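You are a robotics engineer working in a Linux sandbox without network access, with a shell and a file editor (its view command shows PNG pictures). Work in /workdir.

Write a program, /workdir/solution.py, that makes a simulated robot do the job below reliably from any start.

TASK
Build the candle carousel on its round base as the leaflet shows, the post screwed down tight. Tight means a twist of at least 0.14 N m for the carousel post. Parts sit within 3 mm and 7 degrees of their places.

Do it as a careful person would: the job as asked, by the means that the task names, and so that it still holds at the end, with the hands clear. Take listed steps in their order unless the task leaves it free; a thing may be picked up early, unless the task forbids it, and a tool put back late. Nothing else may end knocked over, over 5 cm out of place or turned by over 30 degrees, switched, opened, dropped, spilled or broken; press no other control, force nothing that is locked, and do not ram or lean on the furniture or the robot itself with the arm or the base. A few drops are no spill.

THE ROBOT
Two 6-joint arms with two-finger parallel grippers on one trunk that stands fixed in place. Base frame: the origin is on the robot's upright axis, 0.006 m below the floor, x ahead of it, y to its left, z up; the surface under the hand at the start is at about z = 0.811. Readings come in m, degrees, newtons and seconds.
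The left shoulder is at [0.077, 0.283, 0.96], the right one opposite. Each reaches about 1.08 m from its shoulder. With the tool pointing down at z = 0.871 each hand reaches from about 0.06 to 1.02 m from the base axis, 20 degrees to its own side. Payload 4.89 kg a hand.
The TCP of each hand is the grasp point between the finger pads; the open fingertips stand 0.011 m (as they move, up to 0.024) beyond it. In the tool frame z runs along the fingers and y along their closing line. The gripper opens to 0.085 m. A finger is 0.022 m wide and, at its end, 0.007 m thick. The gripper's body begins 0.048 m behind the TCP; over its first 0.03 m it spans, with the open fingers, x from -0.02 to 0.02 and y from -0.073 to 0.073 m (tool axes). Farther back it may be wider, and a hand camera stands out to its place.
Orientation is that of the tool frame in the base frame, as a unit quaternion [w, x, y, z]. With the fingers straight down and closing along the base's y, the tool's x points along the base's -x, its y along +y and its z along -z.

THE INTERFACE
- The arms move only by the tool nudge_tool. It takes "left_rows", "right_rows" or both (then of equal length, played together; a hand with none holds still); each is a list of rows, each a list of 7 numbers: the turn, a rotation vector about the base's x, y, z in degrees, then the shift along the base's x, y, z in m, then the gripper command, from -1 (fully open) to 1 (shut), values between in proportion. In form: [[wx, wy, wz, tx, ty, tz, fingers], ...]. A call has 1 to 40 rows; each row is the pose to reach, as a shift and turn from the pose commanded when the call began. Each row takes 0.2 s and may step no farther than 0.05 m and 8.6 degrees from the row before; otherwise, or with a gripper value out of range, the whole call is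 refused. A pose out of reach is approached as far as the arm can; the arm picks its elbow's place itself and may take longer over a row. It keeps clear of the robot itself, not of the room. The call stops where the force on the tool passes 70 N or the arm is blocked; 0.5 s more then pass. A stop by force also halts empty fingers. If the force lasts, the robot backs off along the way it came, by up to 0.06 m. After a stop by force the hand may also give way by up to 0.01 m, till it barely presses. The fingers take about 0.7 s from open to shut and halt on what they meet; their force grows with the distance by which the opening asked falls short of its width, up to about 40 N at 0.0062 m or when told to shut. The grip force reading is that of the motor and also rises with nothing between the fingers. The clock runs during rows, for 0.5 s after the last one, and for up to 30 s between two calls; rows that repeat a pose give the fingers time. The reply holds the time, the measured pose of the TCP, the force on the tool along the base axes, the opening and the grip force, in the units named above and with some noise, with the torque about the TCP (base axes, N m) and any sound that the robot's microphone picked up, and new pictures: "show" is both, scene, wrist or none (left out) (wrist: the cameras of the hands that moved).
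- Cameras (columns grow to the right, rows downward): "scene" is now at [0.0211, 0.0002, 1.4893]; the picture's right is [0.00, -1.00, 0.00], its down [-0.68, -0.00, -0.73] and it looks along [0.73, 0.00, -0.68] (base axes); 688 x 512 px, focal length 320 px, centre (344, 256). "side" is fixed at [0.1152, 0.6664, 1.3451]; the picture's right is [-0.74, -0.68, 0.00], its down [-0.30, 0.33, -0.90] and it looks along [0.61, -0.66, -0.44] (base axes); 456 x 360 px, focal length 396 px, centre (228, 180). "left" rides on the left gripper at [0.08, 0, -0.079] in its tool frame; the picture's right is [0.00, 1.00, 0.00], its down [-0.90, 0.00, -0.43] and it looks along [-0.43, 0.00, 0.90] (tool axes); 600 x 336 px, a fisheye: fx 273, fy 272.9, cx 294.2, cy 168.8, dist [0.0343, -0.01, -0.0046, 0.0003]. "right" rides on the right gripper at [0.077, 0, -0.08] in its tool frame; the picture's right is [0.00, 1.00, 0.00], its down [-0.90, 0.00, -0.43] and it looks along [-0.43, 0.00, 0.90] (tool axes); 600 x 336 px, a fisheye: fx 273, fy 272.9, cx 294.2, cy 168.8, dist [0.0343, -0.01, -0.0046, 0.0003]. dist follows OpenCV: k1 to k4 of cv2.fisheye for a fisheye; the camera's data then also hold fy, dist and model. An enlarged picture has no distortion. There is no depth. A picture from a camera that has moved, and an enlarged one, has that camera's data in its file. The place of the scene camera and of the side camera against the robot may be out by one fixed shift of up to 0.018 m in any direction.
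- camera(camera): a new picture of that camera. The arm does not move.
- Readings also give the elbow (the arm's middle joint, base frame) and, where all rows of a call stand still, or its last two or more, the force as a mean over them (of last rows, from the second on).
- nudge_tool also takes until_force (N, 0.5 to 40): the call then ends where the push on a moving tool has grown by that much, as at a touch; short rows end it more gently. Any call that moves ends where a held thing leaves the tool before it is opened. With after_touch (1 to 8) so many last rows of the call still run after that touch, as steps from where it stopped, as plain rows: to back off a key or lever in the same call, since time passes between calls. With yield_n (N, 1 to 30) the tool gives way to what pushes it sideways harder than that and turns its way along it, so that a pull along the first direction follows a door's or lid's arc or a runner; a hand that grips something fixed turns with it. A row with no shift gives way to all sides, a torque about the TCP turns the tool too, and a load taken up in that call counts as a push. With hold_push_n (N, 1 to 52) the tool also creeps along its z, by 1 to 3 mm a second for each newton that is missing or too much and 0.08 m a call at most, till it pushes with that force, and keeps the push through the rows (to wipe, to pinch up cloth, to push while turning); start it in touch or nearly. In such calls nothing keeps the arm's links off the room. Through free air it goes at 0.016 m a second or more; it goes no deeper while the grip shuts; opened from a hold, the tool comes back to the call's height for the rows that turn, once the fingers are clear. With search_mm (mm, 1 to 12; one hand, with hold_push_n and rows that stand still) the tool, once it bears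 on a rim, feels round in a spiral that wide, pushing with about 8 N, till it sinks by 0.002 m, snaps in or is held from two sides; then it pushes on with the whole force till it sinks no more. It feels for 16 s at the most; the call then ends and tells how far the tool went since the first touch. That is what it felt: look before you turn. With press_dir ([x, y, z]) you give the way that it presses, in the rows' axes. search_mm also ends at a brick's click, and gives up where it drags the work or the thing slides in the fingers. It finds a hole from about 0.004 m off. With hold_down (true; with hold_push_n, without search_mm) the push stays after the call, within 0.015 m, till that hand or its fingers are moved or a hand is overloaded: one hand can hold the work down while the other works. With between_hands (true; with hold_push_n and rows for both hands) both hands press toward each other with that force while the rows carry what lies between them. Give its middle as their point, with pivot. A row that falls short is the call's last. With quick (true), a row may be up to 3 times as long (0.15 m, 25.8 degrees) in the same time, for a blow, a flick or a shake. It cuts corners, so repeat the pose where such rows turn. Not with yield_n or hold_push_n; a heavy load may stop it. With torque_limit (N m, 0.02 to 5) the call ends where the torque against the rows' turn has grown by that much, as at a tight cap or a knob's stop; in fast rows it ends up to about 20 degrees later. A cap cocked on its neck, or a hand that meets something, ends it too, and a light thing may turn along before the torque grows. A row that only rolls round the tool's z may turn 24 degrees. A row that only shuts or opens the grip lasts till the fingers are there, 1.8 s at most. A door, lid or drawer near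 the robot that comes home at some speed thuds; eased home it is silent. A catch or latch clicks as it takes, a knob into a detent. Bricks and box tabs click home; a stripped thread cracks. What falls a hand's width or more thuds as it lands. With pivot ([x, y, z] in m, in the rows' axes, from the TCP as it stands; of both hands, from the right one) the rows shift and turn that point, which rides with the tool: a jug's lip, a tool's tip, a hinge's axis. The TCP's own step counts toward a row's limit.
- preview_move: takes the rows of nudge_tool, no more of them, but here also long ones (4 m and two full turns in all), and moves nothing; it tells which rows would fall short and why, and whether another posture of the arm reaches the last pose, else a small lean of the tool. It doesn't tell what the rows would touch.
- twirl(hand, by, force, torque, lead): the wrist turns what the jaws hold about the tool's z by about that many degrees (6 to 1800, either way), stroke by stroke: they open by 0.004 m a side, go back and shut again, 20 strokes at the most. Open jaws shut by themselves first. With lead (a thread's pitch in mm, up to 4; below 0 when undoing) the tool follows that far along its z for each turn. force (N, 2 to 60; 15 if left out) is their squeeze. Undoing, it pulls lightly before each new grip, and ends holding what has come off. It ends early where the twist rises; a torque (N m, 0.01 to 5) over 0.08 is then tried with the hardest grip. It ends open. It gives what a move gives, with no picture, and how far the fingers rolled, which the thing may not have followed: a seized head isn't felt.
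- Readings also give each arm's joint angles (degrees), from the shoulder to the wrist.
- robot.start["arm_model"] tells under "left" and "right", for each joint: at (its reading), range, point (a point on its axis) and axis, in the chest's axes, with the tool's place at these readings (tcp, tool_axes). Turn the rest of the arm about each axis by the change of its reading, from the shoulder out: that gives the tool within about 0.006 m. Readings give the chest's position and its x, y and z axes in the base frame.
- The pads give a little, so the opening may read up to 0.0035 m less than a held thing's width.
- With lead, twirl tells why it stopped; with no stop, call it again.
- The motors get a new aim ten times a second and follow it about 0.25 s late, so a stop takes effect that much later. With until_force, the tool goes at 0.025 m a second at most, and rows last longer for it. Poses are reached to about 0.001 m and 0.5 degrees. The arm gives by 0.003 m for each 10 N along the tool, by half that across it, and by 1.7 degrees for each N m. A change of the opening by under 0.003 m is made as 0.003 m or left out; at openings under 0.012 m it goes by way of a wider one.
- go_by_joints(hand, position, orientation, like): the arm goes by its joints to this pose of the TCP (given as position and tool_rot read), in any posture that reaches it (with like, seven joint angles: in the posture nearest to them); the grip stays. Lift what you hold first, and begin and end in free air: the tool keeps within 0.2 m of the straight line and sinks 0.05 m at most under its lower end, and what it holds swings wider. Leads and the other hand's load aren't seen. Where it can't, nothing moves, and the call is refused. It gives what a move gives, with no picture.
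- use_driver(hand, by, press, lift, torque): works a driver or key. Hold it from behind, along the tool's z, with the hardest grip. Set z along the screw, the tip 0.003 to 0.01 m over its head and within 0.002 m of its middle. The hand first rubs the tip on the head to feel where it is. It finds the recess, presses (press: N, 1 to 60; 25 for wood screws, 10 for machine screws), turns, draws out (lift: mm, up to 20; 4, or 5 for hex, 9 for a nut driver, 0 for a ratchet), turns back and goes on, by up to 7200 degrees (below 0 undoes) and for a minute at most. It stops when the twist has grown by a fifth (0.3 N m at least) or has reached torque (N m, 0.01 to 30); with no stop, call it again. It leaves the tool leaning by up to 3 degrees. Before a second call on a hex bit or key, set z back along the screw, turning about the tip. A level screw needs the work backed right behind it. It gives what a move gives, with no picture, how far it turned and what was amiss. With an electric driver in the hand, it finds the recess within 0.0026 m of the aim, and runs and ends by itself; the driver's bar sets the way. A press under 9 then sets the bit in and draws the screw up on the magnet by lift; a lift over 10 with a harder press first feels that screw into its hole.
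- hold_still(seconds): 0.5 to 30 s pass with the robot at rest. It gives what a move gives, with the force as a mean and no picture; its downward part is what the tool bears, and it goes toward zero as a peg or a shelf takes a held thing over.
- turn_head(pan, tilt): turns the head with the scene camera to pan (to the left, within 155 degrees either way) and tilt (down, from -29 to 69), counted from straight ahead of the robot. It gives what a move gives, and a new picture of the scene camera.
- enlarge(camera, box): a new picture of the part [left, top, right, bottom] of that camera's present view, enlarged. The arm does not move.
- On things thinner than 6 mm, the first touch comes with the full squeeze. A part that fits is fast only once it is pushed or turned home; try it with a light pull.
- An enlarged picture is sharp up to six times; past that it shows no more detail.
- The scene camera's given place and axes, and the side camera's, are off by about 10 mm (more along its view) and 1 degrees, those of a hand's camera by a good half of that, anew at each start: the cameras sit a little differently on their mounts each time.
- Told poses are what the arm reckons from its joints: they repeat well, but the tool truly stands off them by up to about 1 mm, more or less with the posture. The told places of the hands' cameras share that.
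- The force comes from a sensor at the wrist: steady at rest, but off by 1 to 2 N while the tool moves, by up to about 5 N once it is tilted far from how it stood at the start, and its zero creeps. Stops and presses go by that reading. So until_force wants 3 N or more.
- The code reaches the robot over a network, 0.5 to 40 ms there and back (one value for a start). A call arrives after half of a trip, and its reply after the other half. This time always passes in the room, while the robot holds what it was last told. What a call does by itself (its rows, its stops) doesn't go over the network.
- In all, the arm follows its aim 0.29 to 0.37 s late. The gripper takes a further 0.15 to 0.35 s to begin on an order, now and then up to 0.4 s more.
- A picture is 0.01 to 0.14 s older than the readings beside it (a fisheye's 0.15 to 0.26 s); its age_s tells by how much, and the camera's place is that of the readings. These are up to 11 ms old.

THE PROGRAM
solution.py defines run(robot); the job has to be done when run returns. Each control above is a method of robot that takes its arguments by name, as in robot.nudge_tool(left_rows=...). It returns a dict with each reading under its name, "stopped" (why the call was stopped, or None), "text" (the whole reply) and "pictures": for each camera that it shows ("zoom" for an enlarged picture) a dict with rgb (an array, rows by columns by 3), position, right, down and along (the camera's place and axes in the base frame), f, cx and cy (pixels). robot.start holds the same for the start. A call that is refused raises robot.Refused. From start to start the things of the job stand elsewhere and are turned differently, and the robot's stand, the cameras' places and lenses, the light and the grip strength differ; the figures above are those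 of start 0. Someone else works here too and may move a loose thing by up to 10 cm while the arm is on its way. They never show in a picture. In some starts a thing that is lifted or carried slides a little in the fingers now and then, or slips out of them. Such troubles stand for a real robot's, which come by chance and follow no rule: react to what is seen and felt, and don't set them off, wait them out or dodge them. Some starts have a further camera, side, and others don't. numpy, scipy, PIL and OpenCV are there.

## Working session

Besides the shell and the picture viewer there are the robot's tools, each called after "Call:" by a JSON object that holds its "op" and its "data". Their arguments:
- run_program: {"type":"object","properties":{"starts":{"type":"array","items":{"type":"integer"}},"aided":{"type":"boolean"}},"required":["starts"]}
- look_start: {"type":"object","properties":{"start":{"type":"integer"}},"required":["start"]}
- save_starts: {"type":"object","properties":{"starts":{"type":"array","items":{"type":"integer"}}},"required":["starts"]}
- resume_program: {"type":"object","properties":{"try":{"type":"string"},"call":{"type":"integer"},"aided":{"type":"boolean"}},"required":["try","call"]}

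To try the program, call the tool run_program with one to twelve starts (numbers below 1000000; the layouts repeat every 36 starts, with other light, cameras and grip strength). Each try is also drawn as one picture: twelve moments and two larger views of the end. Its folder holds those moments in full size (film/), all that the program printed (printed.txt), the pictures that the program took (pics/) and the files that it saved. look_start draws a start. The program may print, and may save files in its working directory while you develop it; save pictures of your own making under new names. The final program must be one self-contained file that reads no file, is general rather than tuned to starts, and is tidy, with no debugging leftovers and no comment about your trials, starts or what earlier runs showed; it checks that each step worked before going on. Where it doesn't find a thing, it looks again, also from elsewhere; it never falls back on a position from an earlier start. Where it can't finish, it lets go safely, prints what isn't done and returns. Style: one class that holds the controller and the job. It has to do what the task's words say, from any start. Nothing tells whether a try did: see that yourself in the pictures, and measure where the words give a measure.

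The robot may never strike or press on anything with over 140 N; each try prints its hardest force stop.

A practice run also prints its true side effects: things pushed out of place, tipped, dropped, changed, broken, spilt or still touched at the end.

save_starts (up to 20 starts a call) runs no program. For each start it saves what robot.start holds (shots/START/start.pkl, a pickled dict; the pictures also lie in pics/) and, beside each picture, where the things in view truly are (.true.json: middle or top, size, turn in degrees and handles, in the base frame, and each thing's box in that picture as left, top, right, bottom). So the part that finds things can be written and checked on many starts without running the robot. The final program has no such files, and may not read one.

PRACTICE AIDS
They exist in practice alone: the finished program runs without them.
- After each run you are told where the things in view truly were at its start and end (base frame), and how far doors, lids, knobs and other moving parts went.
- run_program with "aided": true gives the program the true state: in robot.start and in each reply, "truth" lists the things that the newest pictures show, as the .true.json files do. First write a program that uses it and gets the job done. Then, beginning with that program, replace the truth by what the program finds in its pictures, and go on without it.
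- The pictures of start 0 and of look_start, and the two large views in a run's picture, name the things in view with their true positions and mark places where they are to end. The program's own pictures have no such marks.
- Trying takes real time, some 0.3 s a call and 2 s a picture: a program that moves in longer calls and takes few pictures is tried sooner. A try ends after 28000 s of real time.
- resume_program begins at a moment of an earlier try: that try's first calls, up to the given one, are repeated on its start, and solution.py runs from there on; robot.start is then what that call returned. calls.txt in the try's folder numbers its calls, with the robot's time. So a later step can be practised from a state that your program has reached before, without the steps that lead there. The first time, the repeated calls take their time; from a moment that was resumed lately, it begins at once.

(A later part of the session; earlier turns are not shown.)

```bash
cd /workdir && cat src/b_vision.py
```

```text
# ------------------------------------------------------------------------------------------------------ vision

def told_pose(picture):
    return frame_of_axes(picture['position'], [picture['right'], picture['down'], picture['along']])


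def make_view(picture, correction):
    """An undistorted picture with the corrected pose of its camera."""
    rgb = np.asarray(picture['rgb'], np.float32)
    return Record(rgb=rgb, tone=cv2.GaussianBlur(16 * np.sqrt(rgb + 8), (0, 0), 0.9), fields={},
                  pose=told_pose(picture) @ correction, focal=picture['f'], size=np.array(rgb.shape[1::-1]),
                  centre=np.array([picture['cx'], picture['cy']]) - 0.5)


def project(view, points):
    """The points' pixels, and how many pixels a metre makes at each of them."""
    local = (points - view.pose[:3, 3]) @ view.pose[:3, :3]
    scale = view.focal / np.maximum(local[..., 2], 0.01)
    return local[..., :2] * scale[..., None] + view.centre, scale


def in_picture(view, pixels):
    return ((pixels > 2) & (pixels < view.size - 3)).all(-1)


def sample(image, pixels):
    """The image at the pixels; zero outside it."""
    flat = pixels.reshape(-1, 2).astype(np.float32)
    sheet = np.pad(flat, ((0, 1000 - len(flat) % 1000), (0, 0))).reshape(-1, 1000, 2)
    values = cv2.remap(image, sheet, None, cv2.INTER_LINEAR).reshape(-1, image.shape[2])
    return values[:len(flat)].reshape(*pixels.shape[:-1], image.shape[2])


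def drawn(view, pose, points, tangents):
    """An outline in the picture: its points in the room, their pixels, normals and scales."""
    places = apply(pose, points)
    pixels, scale = project(view, places)
    along = unit(project(view, apply(pose, points + 1e-5 * tangents))[0] - pixels)
    return places, pixels, along[:, ::-1] * (1, -1), scale


def edge_field(view, blur):
    """The picture's edges as doubled-angle vectors, whose length hardly depends on contrast."""
    blur = max(0.7, round(2 * blur) / 2)
    if blur not in view.fields:
        gx, gy = (cv2.Sobel(view.tone, -1, *order) / 4 for order in ((1, 0), (0, 1)))
        tensor = np.dstack([(gx * gx - gy * gy).sum(2), 2 * (gx * gy).sum(2), (gx * gx + gy * gy).sum(2)])
        tensor = cv2.GaussianBlur(tensor / (tensor[..., 2:] + 25 ** 2), (0, 0), blur) * np.hypot(1, blur / 1.5)
        view.fields[blur] = (1.3 * tensor[..., :2] / (tensor[..., 2:] + 0.3)).astype(np.float32)
    return view.fields[blur]


def edge_match(view, thing, shifts, step, edges):
    """For each shift of the thing, the summed agreement of its outline with the picture; and the points' number."""
    places, _, normals, scale = drawn(view, thing.pose, *edges)
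    if not len(places):
        return np.zeros(len(shifts)), 0
    few = slice(None, None, 1 + len(places) // 160)
    x, y = normals[few].T
    found = sample(edge_field(view, 0.5 * step * scale.mean()), project(view, places[few] + shifts[:, None])[0])
    return (found[..., 0] * (x * x - y * y) + found[..., 1] * 2 * x * y).mean(1) * len(places), len(places)


def colour_match(view, thing, shifts, screens=()):
    """For each shift of the thing, how well each of its painted points in sight shows its colour (0 to 1)."""
    matches = []
    for colour, points in thing.shape.paint.items():
        points = apply(thing.pose, points)
        points = points[in_sight(points, view.pose[:3, 3], screens)]
        pixels = project(view, points + shifts[:, None])[0]
        red, green, blue = np.moveaxis(np.log(sample(view.rgb, pixels) + 10), -1, 0)
        middle, width = COLOURS[colour]
        off = (np.stack([red - green, blue - green, np.maximum(np.maximum(red, green), blue)], -1) - middle) / width
        matches.append(in_picture(view, pixels) / (1 + ((off ** 2).sum(-1) / 2) ** 2))
    return np.hstack(matches)


def detect(views, kind, attitudes, spots, step):
    """Likely poses of a thing, best first. Each attitude is tried with the thing's middle over each spot."""
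    found = []
    for view in views:
        visible = spots[in_picture(view, project(view, spots)[0])]
        middle = Record(shape=Record(paint={c: np.zeros((1, 3)) for c in SHAPES[kind].paint}), pose=None)
        hopeful = {}
        for attitude in attitudes:
            thing = body(kind, attitude)
            thing.pose = frame(-middle_of(thing) * (1, 1, 0)) @ attitude
            level = round(middle_of(thing)[2], 3)
            if level not in hopeful:
                shows = colour_match(view, moved(middle, rise(level)), visible).max(1)
                hopeful[level] = visible[shows > 0.15] if len(thing.shape.cones) else visible
            colour = colour_match(view, thing, hopeful[level]).mean(1)
            shifts, colour = hopeful[level][colour > 0.45], colour[colour > 0.45]
            tiles = np.floor(shifts[:, 0] / 0.12) * 100 + np.floor(shifts[:, 1] / 0.12)
            for tile in np.unique(tiles):
                here, tint = shifts[tiles == tile], colour[tiles == tile]
                guess = moved(thing, frame(here.mean(0)) @ thing.pose)
                edges = outline(guess, view.pose[:3, 3], holder_of(guess))
                match, count = edge_match(view, guess, here - here.mean(0), step, edges)
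                score = match / max(count, 1) * tint
                while score.max() > 0.15:
                    best = here[score.argmax()]
                    found.append(Record(**vars(body(kind, frame(best) @ thing.pose)), score=score.max()))
                    score[np.linalg.norm(here - best, axis=1) < 0.02] = 0
    return sorted(found, key=lambda thing: -thing.score)


def scan(views, things, poses, shifts, step, screens):
    """Moves things that are joined together to where they match best: the first takes one of the poses, shifted."""
    def moved_along(pose):
        return [moved(thing, pose @ inverse(things[0].pose) @ thing.pose) for thing in things]

    best, best_pose = -np.inf, None
    for pose in poses:
        group, total, count, tints = moved_along(pose), np.zeros(len(shifts)), 30, [np.ones((len(shifts), 1))]
        for view, thing in itertools.product(views, group):
            others = [*screens, *(other for other in group if other is not thing)]
            points, tangents = outline(thing, view.pose[:3, 3], others)
            shown = in_picture(view, project(view, apply(thing.pose, points))[0])
            match, number = edge_match(view, thing, shifts, step, (points[shown], tangents[shown]))
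            total, count = total + match, count + number
            tints.append(colour_match(view, thing, shifts, others))
        score = total / count * (0.4 + np.hstack(tints).mean(1))
        if score.max() > best:
            best, best_pose = score.max(), frame(shifts[score.argmax()]) @ pose
    for thing, result in zip(things, moved_along(best_pose)):
        thing.pose = result.pose


def search(views, things, free, screens):
    """Scans the whole freedom of joined things, from coarse to fine."""
    lever = 0.8 * (things[0].shape.high - things[0].shape.middle).max()
    step = min(max(free[:3].max(), lever * free[3]) / 3.5, 5 * MM)
    while step > 0.6 * MM:
        spacing = np.repeat([step, step / lever], 3)
        axes = [steps(*pair) for pair in zip(free, spacing)]
        poses = [displaced(things[0], (0, 0, 0), turn) for turn in lattice(*axes[3:])]
        scan(views, things, poses, lattice(*axes[:3]), step, screens)
        free, step = np.minimum(free, spacing * np.repeat([1.3, 1.0], 3)), step / 2.2


def nearest_edges(view, pixels, normals, reach):
    """How far along each normal the likeliest edge lies, in pixels, and whether there is one."""
    offsets = np.arange(-int(reach) - 3, int(reach) + 4)
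    line = pixels[:, None] + normals[:, None] * offsets[:, None]
    aside = normals[:, None, ::-1] * (1.5, -1.5)
    left, middle, right = (sample(view.tone, np.clip(line + k * aside, 0, view.size - 1)) for k in (-1, 0, 1))
    tone = (left + middle + right) / 3
    slope = np.linalg.norm(tone[:, 2:] - tone[:, :-2], axis=2)
    before, here, after = slope[:, :-2], slope[:, 1:-1], slope[:, 2:]
    peaks = (here >= before) & (here > after) & (here > 6) & (np.linalg.norm(right - left, axis=2)[:, 2:-2] < here)
    merit = peaks * here / (here + 25) * np.exp(-0.5 * (offsets[2:-2] / reach) ** 2)
    pick = np.arange(len(pixels)), merit.argmax(1)
    vertex = 0.5 * (before - after)[pick] / np.minimum((before - 2 * here + after)[pick], -1e-6)
    return offsets[2:-2][pick[1]] + np.clip(vertex, -1, 1), peaks.any(1)


def freedom(sideways, upward, tilt, turn=0.0):
    """How far a thing may be from its guessed pose, in millimetres and degrees."""
    return np.array([sideways * MM, sideways * MM, upward * MM, tilt * DEG, tilt * DEG, turn * DEG]) + 1e-6


def fit(views, groups, screens, reach=1.5 * MM, slack=2 * MM):
    """Refines poses on the edges in all views at once. A group is (things that move as one, their freedom); all
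    cameras but the first may be off by the slack. Gives for each group the share of its outline that is met."""
    things = [thing for members, _ in groups for thing in members]
    sigma = np.concatenate([free for _, free in groups] + [np.full(3, 1e-6), np.full(3 * len(views) - 3, slack)])
    total = np.zeros(len(sigma))
    for stage, window in enumerate(np.r_[np.geomspace(reach, 0.5 * MM, 6), 0.4 * MM]):
        if stage % 3 == 0:
            traces = [(v, g, thing, outline(thing, view.pose[:3, 3], [*screens, *(t for t in things if t is not thing)]))
                      for v, view in enumerate(views) for g, (members, _) in enumerate(groups) for thing in members]
        rows, misses, noises = [np.zeros((0, len(sigma)))], [[]], [[]]
        hits, counts = np.zeros(len(groups)), np.zeros(len(groups))
        for v, g, thing, edges in traces:
            view, camera = views[v], slice(6 * len(groups) + 3 * v, 6 * len(groups) + 3 * v + 3)
            trace = drawn(view, frame(total[camera]) @ thing.pose, *edges)
            places, pixels, normals, scale = (values[in_picture(view, trace[1])] for values in trace)
            if not len(places):
                continue
            pixel_reach = max(window * scale.mean(), 1.5)
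            offsets, found = nearest_edges(view, pixels, normals, pixel_reach)
            pull = np.c_[normals, -(normals * (pixels - view.centre)).sum(1) / view.focal] @ view.pose[:3, :3].T
            lead = groups[g][0][0]
            row = np.zeros((len(places), len(sigma)))
            row[:, 6 * g:6 * g + 3] = pull
            row[:, 6 * g + 3:6 * g + 6] = np.cross(places - middle_of(lead), pull) @ lead.pose[:3, :3]
            row[:, camera] = pull
            rows.append(row[found])
            misses.append((offsets / scale)[found])
            noises.append((pixel_reach / scale)[found] / 3)
            hits[g] += (found & (np.abs(offsets) < max(0.3 * MM * scale.mean(), 1.0))).sum()
            counts[g] += len(places)
        rows, misses, noises = np.vstack(rows), np.concatenate(misses), np.concatenate(noises)
        change = np.zeros(len(sigma))
        for _ in range(4):
            weight = 0.3 / (noises ** 2 + (misses - rows @ change) ** 2)
            change = np.linalg.solve(rows.T @ (rows * weight[:, None]) + np.diag(sigma ** -2),
                                     rows.T @ (weight * misses) - total / sigma ** 2)
        total += change
        for (members, _), step in zip(groups, change[:6 * len(groups)].reshape(-1, 6)):
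            motion = displaced(members[0], step[:3], step[3:]) @ inverse(members[0].pose)
            for thing in members:
                thing.pose = motion @ thing.pose
    return hits / (counts + 10)


def shows_colour(views, thing, screens=()):
    """How well the thing's colours show where it is thought to be; 0.5 if that is out of sight."""
    matches = np.hstack([colour_match(view, thing, np.zeros((1, 3)), screens)[0] for view in views])
    return (matches.sum() + 0.25) / (np.count_nonzero(matches) + 0.5)


def hand_eye(cameras, sightings):
    """The correction of a hand camera under which its sightings of one fixed thing agree.
    Gives the correction, the thing's pose and the largest disagreement that is left."""
    def unpack(x):
        return frame(x[:3], x[3:6]), sightings[0] @ frame(x[6:9], x[9:])

    def errors(x):
        correction, pose = unpack(x)
        offsets = [inverse(pose) @ camera @ correction @ inverse(camera) @ seen
                   for camera, seen in zip(cameras, sightings)]
        return np.concatenate([np.r_[offset[:3, 3], 0.12 * turn_of(offset)] for offset in offsets] + [0.01 * x[:6]])

    result = least_squares(errors, np.zeros(12), x_scale=MM, gtol=1e-14)
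    return *unpack(result.x), np.abs(result.fun).max()
```

```bash
cd /workdir && sed -n 1,430p src/c_job.py
```

```text
# ----------------------------------------------------------------------------------------------------- the job

def grips_round(width, floor, ways, spare=13):
    """Grips on a round place, in millimetres and degrees: its width, the height that the fingertips stay above,
    and the ways, best first, as (lean of the tool against the axis, depth of the axis within the pads)."""
    grips = []
    for lean, depth in ways:
        height = floor + depth * np.cos(lean * DEG) + 11 * abs(np.sin(lean * DEG))
        pose = rise(height * MM) @ tool_frame(0, lean * DEG) @ rise(depth * MM - fingertip(width * MM))
        grips.append(Record(pose=pose, width=width * MM, opening=(width + spare) * MM))
    return grips


def assembly_step(carrier, seats, entry, grips):
    """What carries a part, its seats on that, and how far above a seat it first meets it, in millimetres."""
    return Record(carrier=carrier, seats=[frame(np.multiply(seat, MM)) for seat in seats], entry=entry * MM,
                  grips=grips)


ROD_GRIPS = grips_round(6, 152, [(0, 18), (20, 14)], spare=24)
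FOOT_GRIPS = grips_round(27.8, 4, [(40, 11), (47, 11)])
PRESSING_GRIPS = grips_round(0, 3, [(15, 0), (28, 0)], spare=0)
SLIM_FROM_THE_SIDE = [(-65, 2.2), (-55, 0.3), (55, 0.3), (65, 2.2), (-75, 3.8), (-86, 5.5), (86, 5.5)]
STOUT_FROM_THE_SIDE = [(-55, 5), (-45, 4), (55, 5), (-68, 6), (66, 6), (-82, 7), (-100, 7), (100, 7)]
LEAFLET = {
    'post': assembly_step('base', on_axis(27), 7, ROD_GRIPS + grips_round(27.8, 2, STOUT_FROM_THE_SIDE, spare=9)),
    'platform': assembly_step('base', on_axis(54), 155, grips_round(18, 7.5, [(38, 11), (45, 11), (-45, 11)])),
    'tree': assembly_step('platform', PEGS, 10,
                          grips_round(26.8, 5, [(18, 9), (30, 9), (5, 11), (45, 9), (-40, 9), (-20, 9)])
                          + grips_round(26.8, 5, STOUT_FROM_THE_SIDE, spare=9)),
    'sleeve': assembly_step('base', on_axis(76), 133, grips_round(16.9, 74, [(10, 14), (25, 12), (40, 10)])
                            + grips_round(16.9, 60, SLIM_FROM_THE_SIDE, spare=9)),
    'candle': assembly_step('base', CUPS, 16.5, grips_round(15.8, 46, [(15, 12), (28, 11), (0, 12), (42, 9)])
                            + grips_round(15.8, 46, SLIM_FROM_THE_SIDE, spare=9)),
    'fan wheel': assembly_step('base', on_axis(193), 16, grips_round(17.8, 23.2, [(0, 7), (15, 6), (30, 4)], spare=20)),
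}

# How things rest: on their sides as (tilt in degrees, height of their origin in millimetres).
LYING = {'tree': [(102, 17.5), (89, 13.4), (75, 10.5)], 'candle': [(90, 7.9)], 'sleeve': [(90, 8.45)],
         'post': [(90, 13.9), (94, 15.7)]}
FURNITURE = ('leaflet', 'record player', 'phone')
SEARCH_STEP = {'base': 4, 'fan wheel': 3, 'platform': 3.5, 'tree': 2, 'candle': 2, 'sleeve': 2, 'post': 2}
TABLE_HEIGHT, TABLE_NEAR, TABLE_FAR = 0.81, np.array([0.40, -0.62]), np.array([1.04, 0.72])
AROUND = np.arange(0, 360, 15) * DEG
STAND_OFF = 0.08
THREAD_PITCH_MM, THREAD_TURNS = 1.0, 3
STROKE, MOST_STROKES, TWIST_ENOUGH, TWIST_LIMIT = 60 * DEG, 14, 0.15, 0.32
MOST_SETBACKS_IN_A_ROW, MOST_SETBACKS = 7, 25


class Trouble(Exception):
    """A step did not work out."""


class CarouselBuilder:
    def __init__(self, robot):
        self.robot, self.readings, self.lenses = robot, robot.start, robot.start['pictures']
        self.mount = {hand: inverse(self.tool(hand)) @ told_pose(self.lenses[hand]) for hand in HANDS}
        self.correction = {camera: np.eye(4) for camera in (*HANDS, 'scene')}
        self.opening = dict.fromkeys(HANDS, FULL_OPENING)
        self.load = dict.fromkeys(HANDS)
        self.engaged = set()
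        self.done = 0
        self.table, self.post_sunk = TABLE_HEIGHT, 0.0
        self.furniture, self.loose, self.built = [], [], []
        self.plain_spots, self.tried = [], []

    # ------------------------------------------------------------------------------------------ what is known

    def tool(self, hand):
        w, x, y, z = self.readings[f'{hand}_tool_rot']
        return frame(self.readings[f'{hand}_position'], Rotation.from_quat([x, y, z, w]).as_rotvec())

    def width(self, hand):
        return float(np.clip(self.readings[f'{hand}_gripper_width'], 0, FULL_OPENING))

    def eye(self, camera, tool=None):
        if camera == 'scene':
            return told_pose(self.lenses[camera]) @ self.correction[camera]
        return (self.tool(camera) if tool is None else tool) @ self.mount[camera] @ self.correction[camera]

    def arm(self, hand, tool=None):
        tool = self.tool(hand) if tool is None else tool
        return arm_bodies(posture(hand, tool), tool, self.width(hand))

    def parts(self, without=()):
        return [thing for thing in (*self.built, *self.loose) if thing not in without]

    def obstacles(self, without=(), more=()):
        return skin_of([*self.furniture, *self.parts(without), *more])

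    def screens(self, without):
        holders = [thing for thing in self.furniture if thing.kind == 'holder']
        return [*self.parts(without), *holders, *self.arm('left'), *self.arm('right')]

    def piece(self, kind):
        return next(thing for thing in self.built if thing.kind == kind)

    def fixed_to(self, kind):
        """The base with its post, or the platform with its trees."""
        return [thing for thing in self.built if thing.kind in (kind, 'post' if kind == 'base' else 'tree')]

    def free_seats(self, kind):
        return [seat for seat in LEAFLET[kind].seats if not any(thing.seat is seat for thing in self.built[1:])]

    def missing(self, kind):
        return len(LEAFLET[kind].seats) - sum(thing.kind == kind for thing in self.parts())

    def count_in(self, part, seat):
        """Makes a measured part a piece of the carousel if it sits on the seat. True if it does."""
        carrier = self.piece(LEAFLET[part.kind].carrier)
        off = inverse(carrier.pose @ seat) @ part.pose
        if length(off[:2, 3]) > 3 * MM or abs(off[2, 3]) > 2.5 * MM or length(off[:2, 2]) > 6 * DEG:
            return False
        part.carrier, part.seat, part.turn = carrier, seat, bearing(off[:3, 0])
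        self.loose = [thing for thing in self.loose if thing is not part]
        self.built.append(part)
        return True

    def follow(self, measured):
        """Brings the other pieces of the carousel along with one that was just measured."""
        if measured.kind != 'base':
            seat = measured.carrier.pose @ measured.seat
            self.built[0].pose = frame(measured.pose[:3, 3] - seat[:3, 3]) @ self.built[0].pose
            measured.turn = bearing((inverse(seat) @ measured.pose)[:3, 0])
        for thing in self.built[1:]:
            if thing is not measured:
                sunk = self.post_sunk * (thing.kind == 'post')
                thing.pose = thing.carrier.pose @ thing.seat @ frame(-sunk * UP, thing.turn * UP)

    # ------------------------------------------------------------------------------------------------- moving

    def call(self, control, **arguments):
        try:
            reply = getattr(self.robot, control)(**arguments)
        except self.robot.Refused as refusal:
            raise Trouble(f'{control} was refused: {refusal}') from refusal
        if 'left_position' in reply:
            self.readings = reply
            for hand, load in self.load.items():
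                if load:
                    load.pose = self.tool(hand) @ load.in_hand
        return reply

    def play(self, hand, poses, **guard):
        """Takes the tool through the poses, one to a row. False if it was stopped on the way."""
        while poses:
            start, fingers = self.tool(hand), 1 - 2 * self.opening[hand] / FULL_OPENING
            rows = (np.r_[turn_of(pose @ inverse(start)) / DEG, (pose - start)[:3, 3], fingers] for pose in poses[:40])
            rows = [row.tolist() for row in itertools.takewhile(lambda row: length(row[:3]) < 125, rows)]
            if self.call('nudge_tool', **{f'{hand}_rows': rows}, **guard)['stopped']:
                return False
            poses = poses[len(rows):]
        return True

    def move(self, hand, *goals, step=0.04, turn_step=6.5 * DEG, rest=0, **guard):
        """Takes the tool through the goals in straight lines, and rests there for so many rows."""
        poses = []
        for start, goal in itertools.pairwise([self.tool(hand), *goals]):
            poses += [*between(hand, start, goal, step, turn_step), goal]
        return self.play(hand, poses[:-1] + poses[-1:] * rest, **guard)

    def settle(self, hand, goal, point):
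        """Creeps onto the pose until the point, which rides with the tool, is where the pose has it."""
        for _ in range(4):
            if length(apply(self.tool(hand) @ inverse(goal), point) - point) < 0.25 * MM:
                return
            self.move(hand, goal, step=5 * MM, turn_step=2 * DEG, rest=1)

    def set_fingers(self, hand, opening):
        if opening != self.opening[hand]:
            self.opening[hand] = opening
            self.play(hand, [self.tool(hand)] * 2)

    def gaps(self, hand, tool, cloud, opening, load=None):
        """The room round fingers and load, round the gripper and round the arm at a pose; None if out of reach."""
        joints = posture(hand, tool)
        if joints is None:
            return None
        things = arm_bodies(joints, tool, opening) + ([moved(load, tool @ load.in_hand)] if load else [])
        room = [min(gap_to(thing, cloud, 0.05), (thing.shape.skin @ thing.pose[2, :3]).min() + thing.pose[2, 3]
                    - self.table) for thing in things]
        return np.array([min(room[:1] + room[7:]), room[1] - 3 * MM, min(room[2:7]) - 12 * MM])

    def room(self, hand, tool, cloud):
        gaps = self.gaps(hand, tool, cloud, self.width(hand), self.load[hand])
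        return -np.inf if gaps is None else gaps.min()

    def routes(self, hand, goal):
        """Ways to the goal, shortest first: straight, or up, across and down, also drawn back toward the shoulder."""
        def raised(tool, height, back):
            load = self.load[hand]
            lowest = skin_of(self.arm(hand, tool)[:2] + ([moved(load, tool @ load.in_hand)] if load else []))[:, 2].min()
            inward = heading(bearing(shoulder_of(hand) - tool[:3, 3]))
            return frame(max(self.table + height - lowest, 0) * UP + back * inward) @ tool

        start = self.tool(hand)
        ways = [[goal]] if length((goal - start)[:2, 3]) < 0.05 else []
        for height, *backs in itertools.product((0.05, 0.1, 0.14, 0.19, 0.25, 0.31), *[(0, 0.07, 0.16)] * 2):
            stops = [start, raised(start, height, backs[0]), raised(goal, height, backs[1]), goal]
            ways.append([b for a, b in itertools.pairwise(stops) if np.abs(b - a).max() > 1e-6] or [goal])
        return sorted(ways, key=lambda way: sum(length((b - a)[:3, 3]) for a, b in itertools.pairwise([start, *way])))

    def best_route(self, hand, goal):
        """The shortest way with ample room, or else the roomiest; and its room."""
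        start, cloud = self.tool(hand), self.obstacles([self.load[hand]], self.arm(OTHER[hand]))
        ample = min(0.028, self.room(hand, start, cloud), self.room(hand, goal, cloud)) - 3 * MM
        best, best_room = None, -np.inf
        for way in self.routes(hand, goal):
            poses = [pose for leg in itertools.pairwise([start, *way]) for pose in between(hand, *leg, 0.02, 8 * DEG)]
            least = np.inf
            for pose in poses[2::3] + poses[1::3] + poses[::3]:
                least = min(least, self.room(hand, pose, cloud))
                if least <= best_room + MM:
                    break
            else:
                best, best_room = way, least
            if best_room > max(ample, 2 * MM):
                break
        return best, best_room

    def travel(self, hand, goal):
        if np.abs(goal - self.tool(hand)).max() < 0.004:
            return
        way, room = self.best_route(hand, goal)
        if room < 12 * MM and self.make_room(hand, [*(way or ()), goal]):
            way, room = self.best_route(hand, goal)
        if room < 0:
            raise Trouble(f'the {hand} hand has no free way')
        if not self.move(hand, *way, rest=2) or length((goal - self.tool(hand))[:3, 3]) > 5 * MM:
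            raise Trouble(f'the {hand} hand did not arrive: {self.readings["stopped"]}')

    def make_room(self, hand, tools):
        """Parks the other arm if it is idle and near this one at any of the poses. True if it did."""
        other = OTHER[hand]
        cloud = skin_of(self.arm(other))
        if other in self.engaged or self.is_parked(other) or min(self.room(hand, t, cloud) for t in tools) > 0.03:
            return False
        way, room = self.best_route(other, self.parking(other))
        return room > 0 and self.move(other, *way)

    @staticmethod
    def parking(hand):
        return frame((0.40, 0.45 * SIDE[hand], 1.2)) @ tool_frame(np.pi, 0)

    def is_parked(self, hand):
        return length((self.tool(hand) - self.parking(hand))[:3, 3]) < 0.01

    def park(self):
        for hand in HANDS:
            if not self.is_parked(hand):
                self.travel(hand, self.parking(hand))

    # ------------------------------------------------------------------------------------------------ looking

    def pixels(self, camera, points):
        lens, local = self.lenses[camera], apply(inverse(self.eye(camera)), points)
        angle = np.arctan2(np.hypot(local[:, 0], local[:, 1]), local[:, 2])
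        radius = angle * (1 + lens['dist'][0] * angle ** 2) if camera in HANDS else np.tan(np.minimum(angle, 1.5))
        return lens['f'] * radius[:, None] * unit(local[:, :2]) + (lens['cx'], lens['cy'])

    def look(self, camera, points, margin):
        """An enlarged view that takes in the points and a margin round them."""
        around = margin * np.vstack([np.eye(3), -np.eye(3)]) @ self.eye(camera)[:3, :3].T
        pixels = self.pixels(camera, (np.reshape(points, (-1, 1, 3)) + around).reshape(-1, 3))
        size = np.array(self.lenses[camera]['rgb'].shape[1::-1])
        low, high = np.clip([pixels.min(0), pixels.max(0)], 0, size)
        half = np.maximum((high - low) / 2, 42)
        middle = np.clip((low + high) / 2, half, size - half)
        box = [int(round(edge)) for edge in (*(middle - half), *(middle + half))]
        return make_view(self.call('enlarge', camera=camera, box=box)['pictures']['zoom'], self.correction[camera])

    def measure(self, views, things, *freedoms, screens=()):
        """Finds joined things near their guessed pose, within ever wider freedoms. False if they are not there."""
        guesses, screens = [thing.pose for thing in things], [*screens, *self.screens(things)]
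        best, poses = 0.0, guesses
        for free in freedoms:
            for thing, guess in zip(things, guesses):
                thing.pose = guess
            search(views, things, free, screens)
            share = fit(views, [(things, np.maximum(free / 2, freedom(1, 1, 0.7)))], screens)[0]
            quality = share * min(1.0, 0.4 + shows_colour(views, things[0], screens))
            if quality > max(best, 0.42):
                best, poses = quality, [thing.pose for thing in things]
            if best > 0.62:
                break
        for thing, pose in zip(things, poses):
            thing.pose = pose
        return best

    def viewpoint(self, hand, target, azimuth, lean, distance):
        tool = tool_frame(azimuth, lean)
        return frame(target - apply(self.eye(hand, tool), distance * UP)) @ tool

    def face(self, hand, target, azimuth, lean, distance):
        """Takes a hand's camera to the free viewpoint that is most like the one asked for (angles in degrees)."""
        cloud = self.obstacles()
        for more, farther, aside in sorted(lattice((0, 10, -10, 20), (0, 0.05, 0.1), (0, 20, -20, 40, -40)),
                                           key=lambda change: np.abs(change) @ (1, 150, 0.4)):
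            tool = self.viewpoint(hand, target, (azimuth + aside) * DEG, (lean + more) * DEG, distance + farther)
            if self.room(hand, tool, cloud) > 0.035:
                return self.travel(hand, tool)
        raise Trouble(f'the {hand} camera has no place to look from')

    def lookouts(self):
        """Cameras with their views of the table: the head's, and then, for as long as asked, the hands'."""
        self.park()
        (near, right), (far, left) = TABLE_NEAR, TABLE_FAR
        yield 'scene', [self.look('scene', lattice((near, far), half, (self.table, self.table + 0.05)), 0.0)
                        for half in ((right, 0.0), (0.0, left))]
        for hand, y in (('left', 0.12), ('left', 0.42), ('right', -0.12), ('right', -0.42)):
            spot = np.array([(near + far) / 2, y, self.table])
            self.set_fingers(hand, FULL_OPENING)
            self.face(hand, spot, 180, -10, 0.48)
            yield hand, [self.look(hand, spot, 0.3)]

    def guesses(self, views, kind, attitudes):
        """Likely poses of a thing on the table, best first, without those that known things account for."""
        step, far = SEARCH_STEP.get(kind, 8) * MM, TABLE_FAR + SHAPES[kind].middle[:2]
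        spots = lattice(*(np.arange(a - 0.08, b + 0.08, step) for a, b in zip(TABLE_NEAR, far)), [self.table])
        for base in self.built[:1]:
            spots[np.linalg.norm(spots - base.pose[:3, 3], axis=1) < 0.08, 2] += CUPS[0, 2] * MM
        offered = []
        for guess in detect(views, kind, attitudes, spots, step):
            known = [*offered, *self.parts(), *(thing for thing in self.furniture if thing.kind != 'holder')]
            places = apply(guess.pose, np.vstack(list(guess.shape.paint.values())))
            if in_sight(places, views[0].pose[:3, 3], known).mean() > 0.55:
                offered.append(moved(guess, guess.pose))
                yield guess

    def find(self, camera, views, kind, count):
        """Yields up to so many things of a kind, standing or lying, each confirmed in a closer picture."""
        shape = SHAPES[kind]
        turn_step = 1.5 * SEARCH_STEP[kind] * MM / shape.high[0]
        turns = np.arange(0, 2 * np.pi / shape.symmetry, turn_step) if shape.symmetry else [0]
        standing = [rise(RACK_FLOOR * (kind in RACKED)) @ spin(turn) for turn in turns]
        lying = [spin(turn) @ frame(height * MM * UP, (0, tilt * DEG, 0)) for tilt, height in LYING.get(kind, ())
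                 for turn in np.arange(0, 2 * np.pi, 12 * MM / shape.high[2])]
        upright = [freedom(8, 1, 0, 10 * bool(shape.symmetry))] + [freedom(10, 2, 13)] * (kind == 'tree')
        for attitudes, freedoms in ((standing, upright), (lying, [freedom(8, 2, 9)])):
            for guess in itertools.islice(self.guesses(views, kind, attitudes), count + 2 if count else 0):
                guess.view = self.look(camera, skin_of([guess]), 0.02)
                if self.measure([guess.view], [guess], *freedoms, screens=holder_of(guess)):
                    yield guess
                    count -= 1
                    if not count:
                        return

    def find_seated(self, camera, kind):
        """Counts in the parts of a kind that turn out to sit in their places."""
        for seat in self.free_seats(kind):
            part = body(kind, self.piece(LEAFLET[kind].carrier).pose @ seat)
            turn = 180 / part.shape.symmetry if part.shape.symmetry else 0
            view = self.look(camera, skin_of([part]), 0.02)
            if self.measure([view], [part], freedom(2, 0, 2, turn)) > 0.55:
                self.count_in(part, seat)

    def find_carousel(self, camera):
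        """Measures the base again, which may have been pushed some way. False if the camera does not show it."""
        base, group, poses = self.built[0], self.fixed_to('base'), [thing.pose for thing in self.built]
        if not self.measure([self.look(camera, skin_of([base]), 0.02)], group, freedom(10, 2, 0, 10)) > 0.55:
            view = self.look(camera, skin_of([base]), 0.12)
            search([view], group, freedom(120, 0, 0, 45), self.screens(self.built))
            self.follow(base)
            if not self.measure([self.look(camera, skin_of([base]), 0.02)], group, freedom(10, 2, 0, 10)):
                for thing, pose in zip(self.built, poses):
                    thing.pose = pose
                return False
        self.follow(base)
        return True

    def find_again(self, hand, part):
        """Measures a loose part from close by. If it rests on something, the earlier view helps to place it."""
        view = self.look(hand, skin_of([part]), 0.025)
        turn, tipsy = 8 * bool(part.shape.symmetry), part.kind == 'tree' or tilt_of(part) > 20 * DEG
        if self.measure([view], [part], freedom(7, 2, 5 * tipsy, turn), freedom(16, 7, 12, 2 * turn)) > 0.55:
            return True
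        guess = part.pose
        search([view, part.view], [part], freedom(30, 25, 30, 2 * turn), self.screens([part]))
        if self.measure([view], [part], freedom(3, 2, 3, turn)):
            return True
        part.pose = guess
        return False

    def take_stock(self, wanted):
        """Finds what stands on the table, looking from further places until the wanted kinds are all there."""
        self.loose = [part for part in self.loose if part.kind not in wanted]
        located = False
        for camera, views in self.lookouts():
            if not self.built:
                self.built = list(self.find(camera, views, 'base', 1))
                located = bool(self.built)
            located = located or bool(self.built) and self.find_carousel(camera)
            if located and len(wanted) == 1:
                self.find_seated(camera, *wanted)
            for kind in ('fan wheel', 'platform', 'candle', 'tree', 'post', 'sleeve'):
                for part in self.find(camera, views, kind, max(self.missing(kind), 0)):
                    self.loose.append(part)
                    self.furniture += holder_of(part)
            if located and all(self.missing(kind) <= 0 for kind in wanted):
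                return
        if not located:
            raise Trouble('the base is not to be found')

    def survey(self, wanted):
        """Starts afresh: finds the large things, the parts, and the plain spots of the table between the parts."""
        self.furniture, self.loose = [], []
        view = self.look('scene', lattice(*zip(TABLE_NEAR, TABLE_FAR), (self.table, self.table + 0.2)), 0.1)
        for kind in FURNITURE:
            best = self.guesses([view], kind, [spin(turn) for turn in steps(30 * DEG, 3 * DEG)])
            for thing in (thing for thing in itertools.islice(best, 1) if thing.score > 0.25):
                search([view], [thing], freedom(14, 0, 0, 4), ())
                self.furniture.append(thing)
        self.take_stock(wanted)
        places = [middle_of(part) * (1, 1, 0) + self.table * UP for part in self.parts()]
        spots = np.vstack([np.linspace(places[0], place, 30) for place in places])
        self.plain_spots = spots[np.abs(sample(edge_field(view, 4), project(view, spots)[0])).max(1) < 0.25]

    def sight_base(self, camera, doubt):
        """The base as one view alone shows it, with the view."""
        base = self.built[0]
        view = self.look(camera, skin_of([base]), doubt * MM)
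        if not self.measure([view], [base], freedom(doubt, doubt / 2, 0, 8), freedom(2 * doubt, doubt, 0, 45)):
            raise Trouble(f'the {camera} camera does not show the base')
        fit([view], [([base], freedom(20, 20, 5, 5))], self.screens([base]))
        return view

    def calibrate(self, hand):
        """Finds how the hand's camera truly sits, from four views of the base."""
        base, side = self.built[0], SIDE[hand]
```

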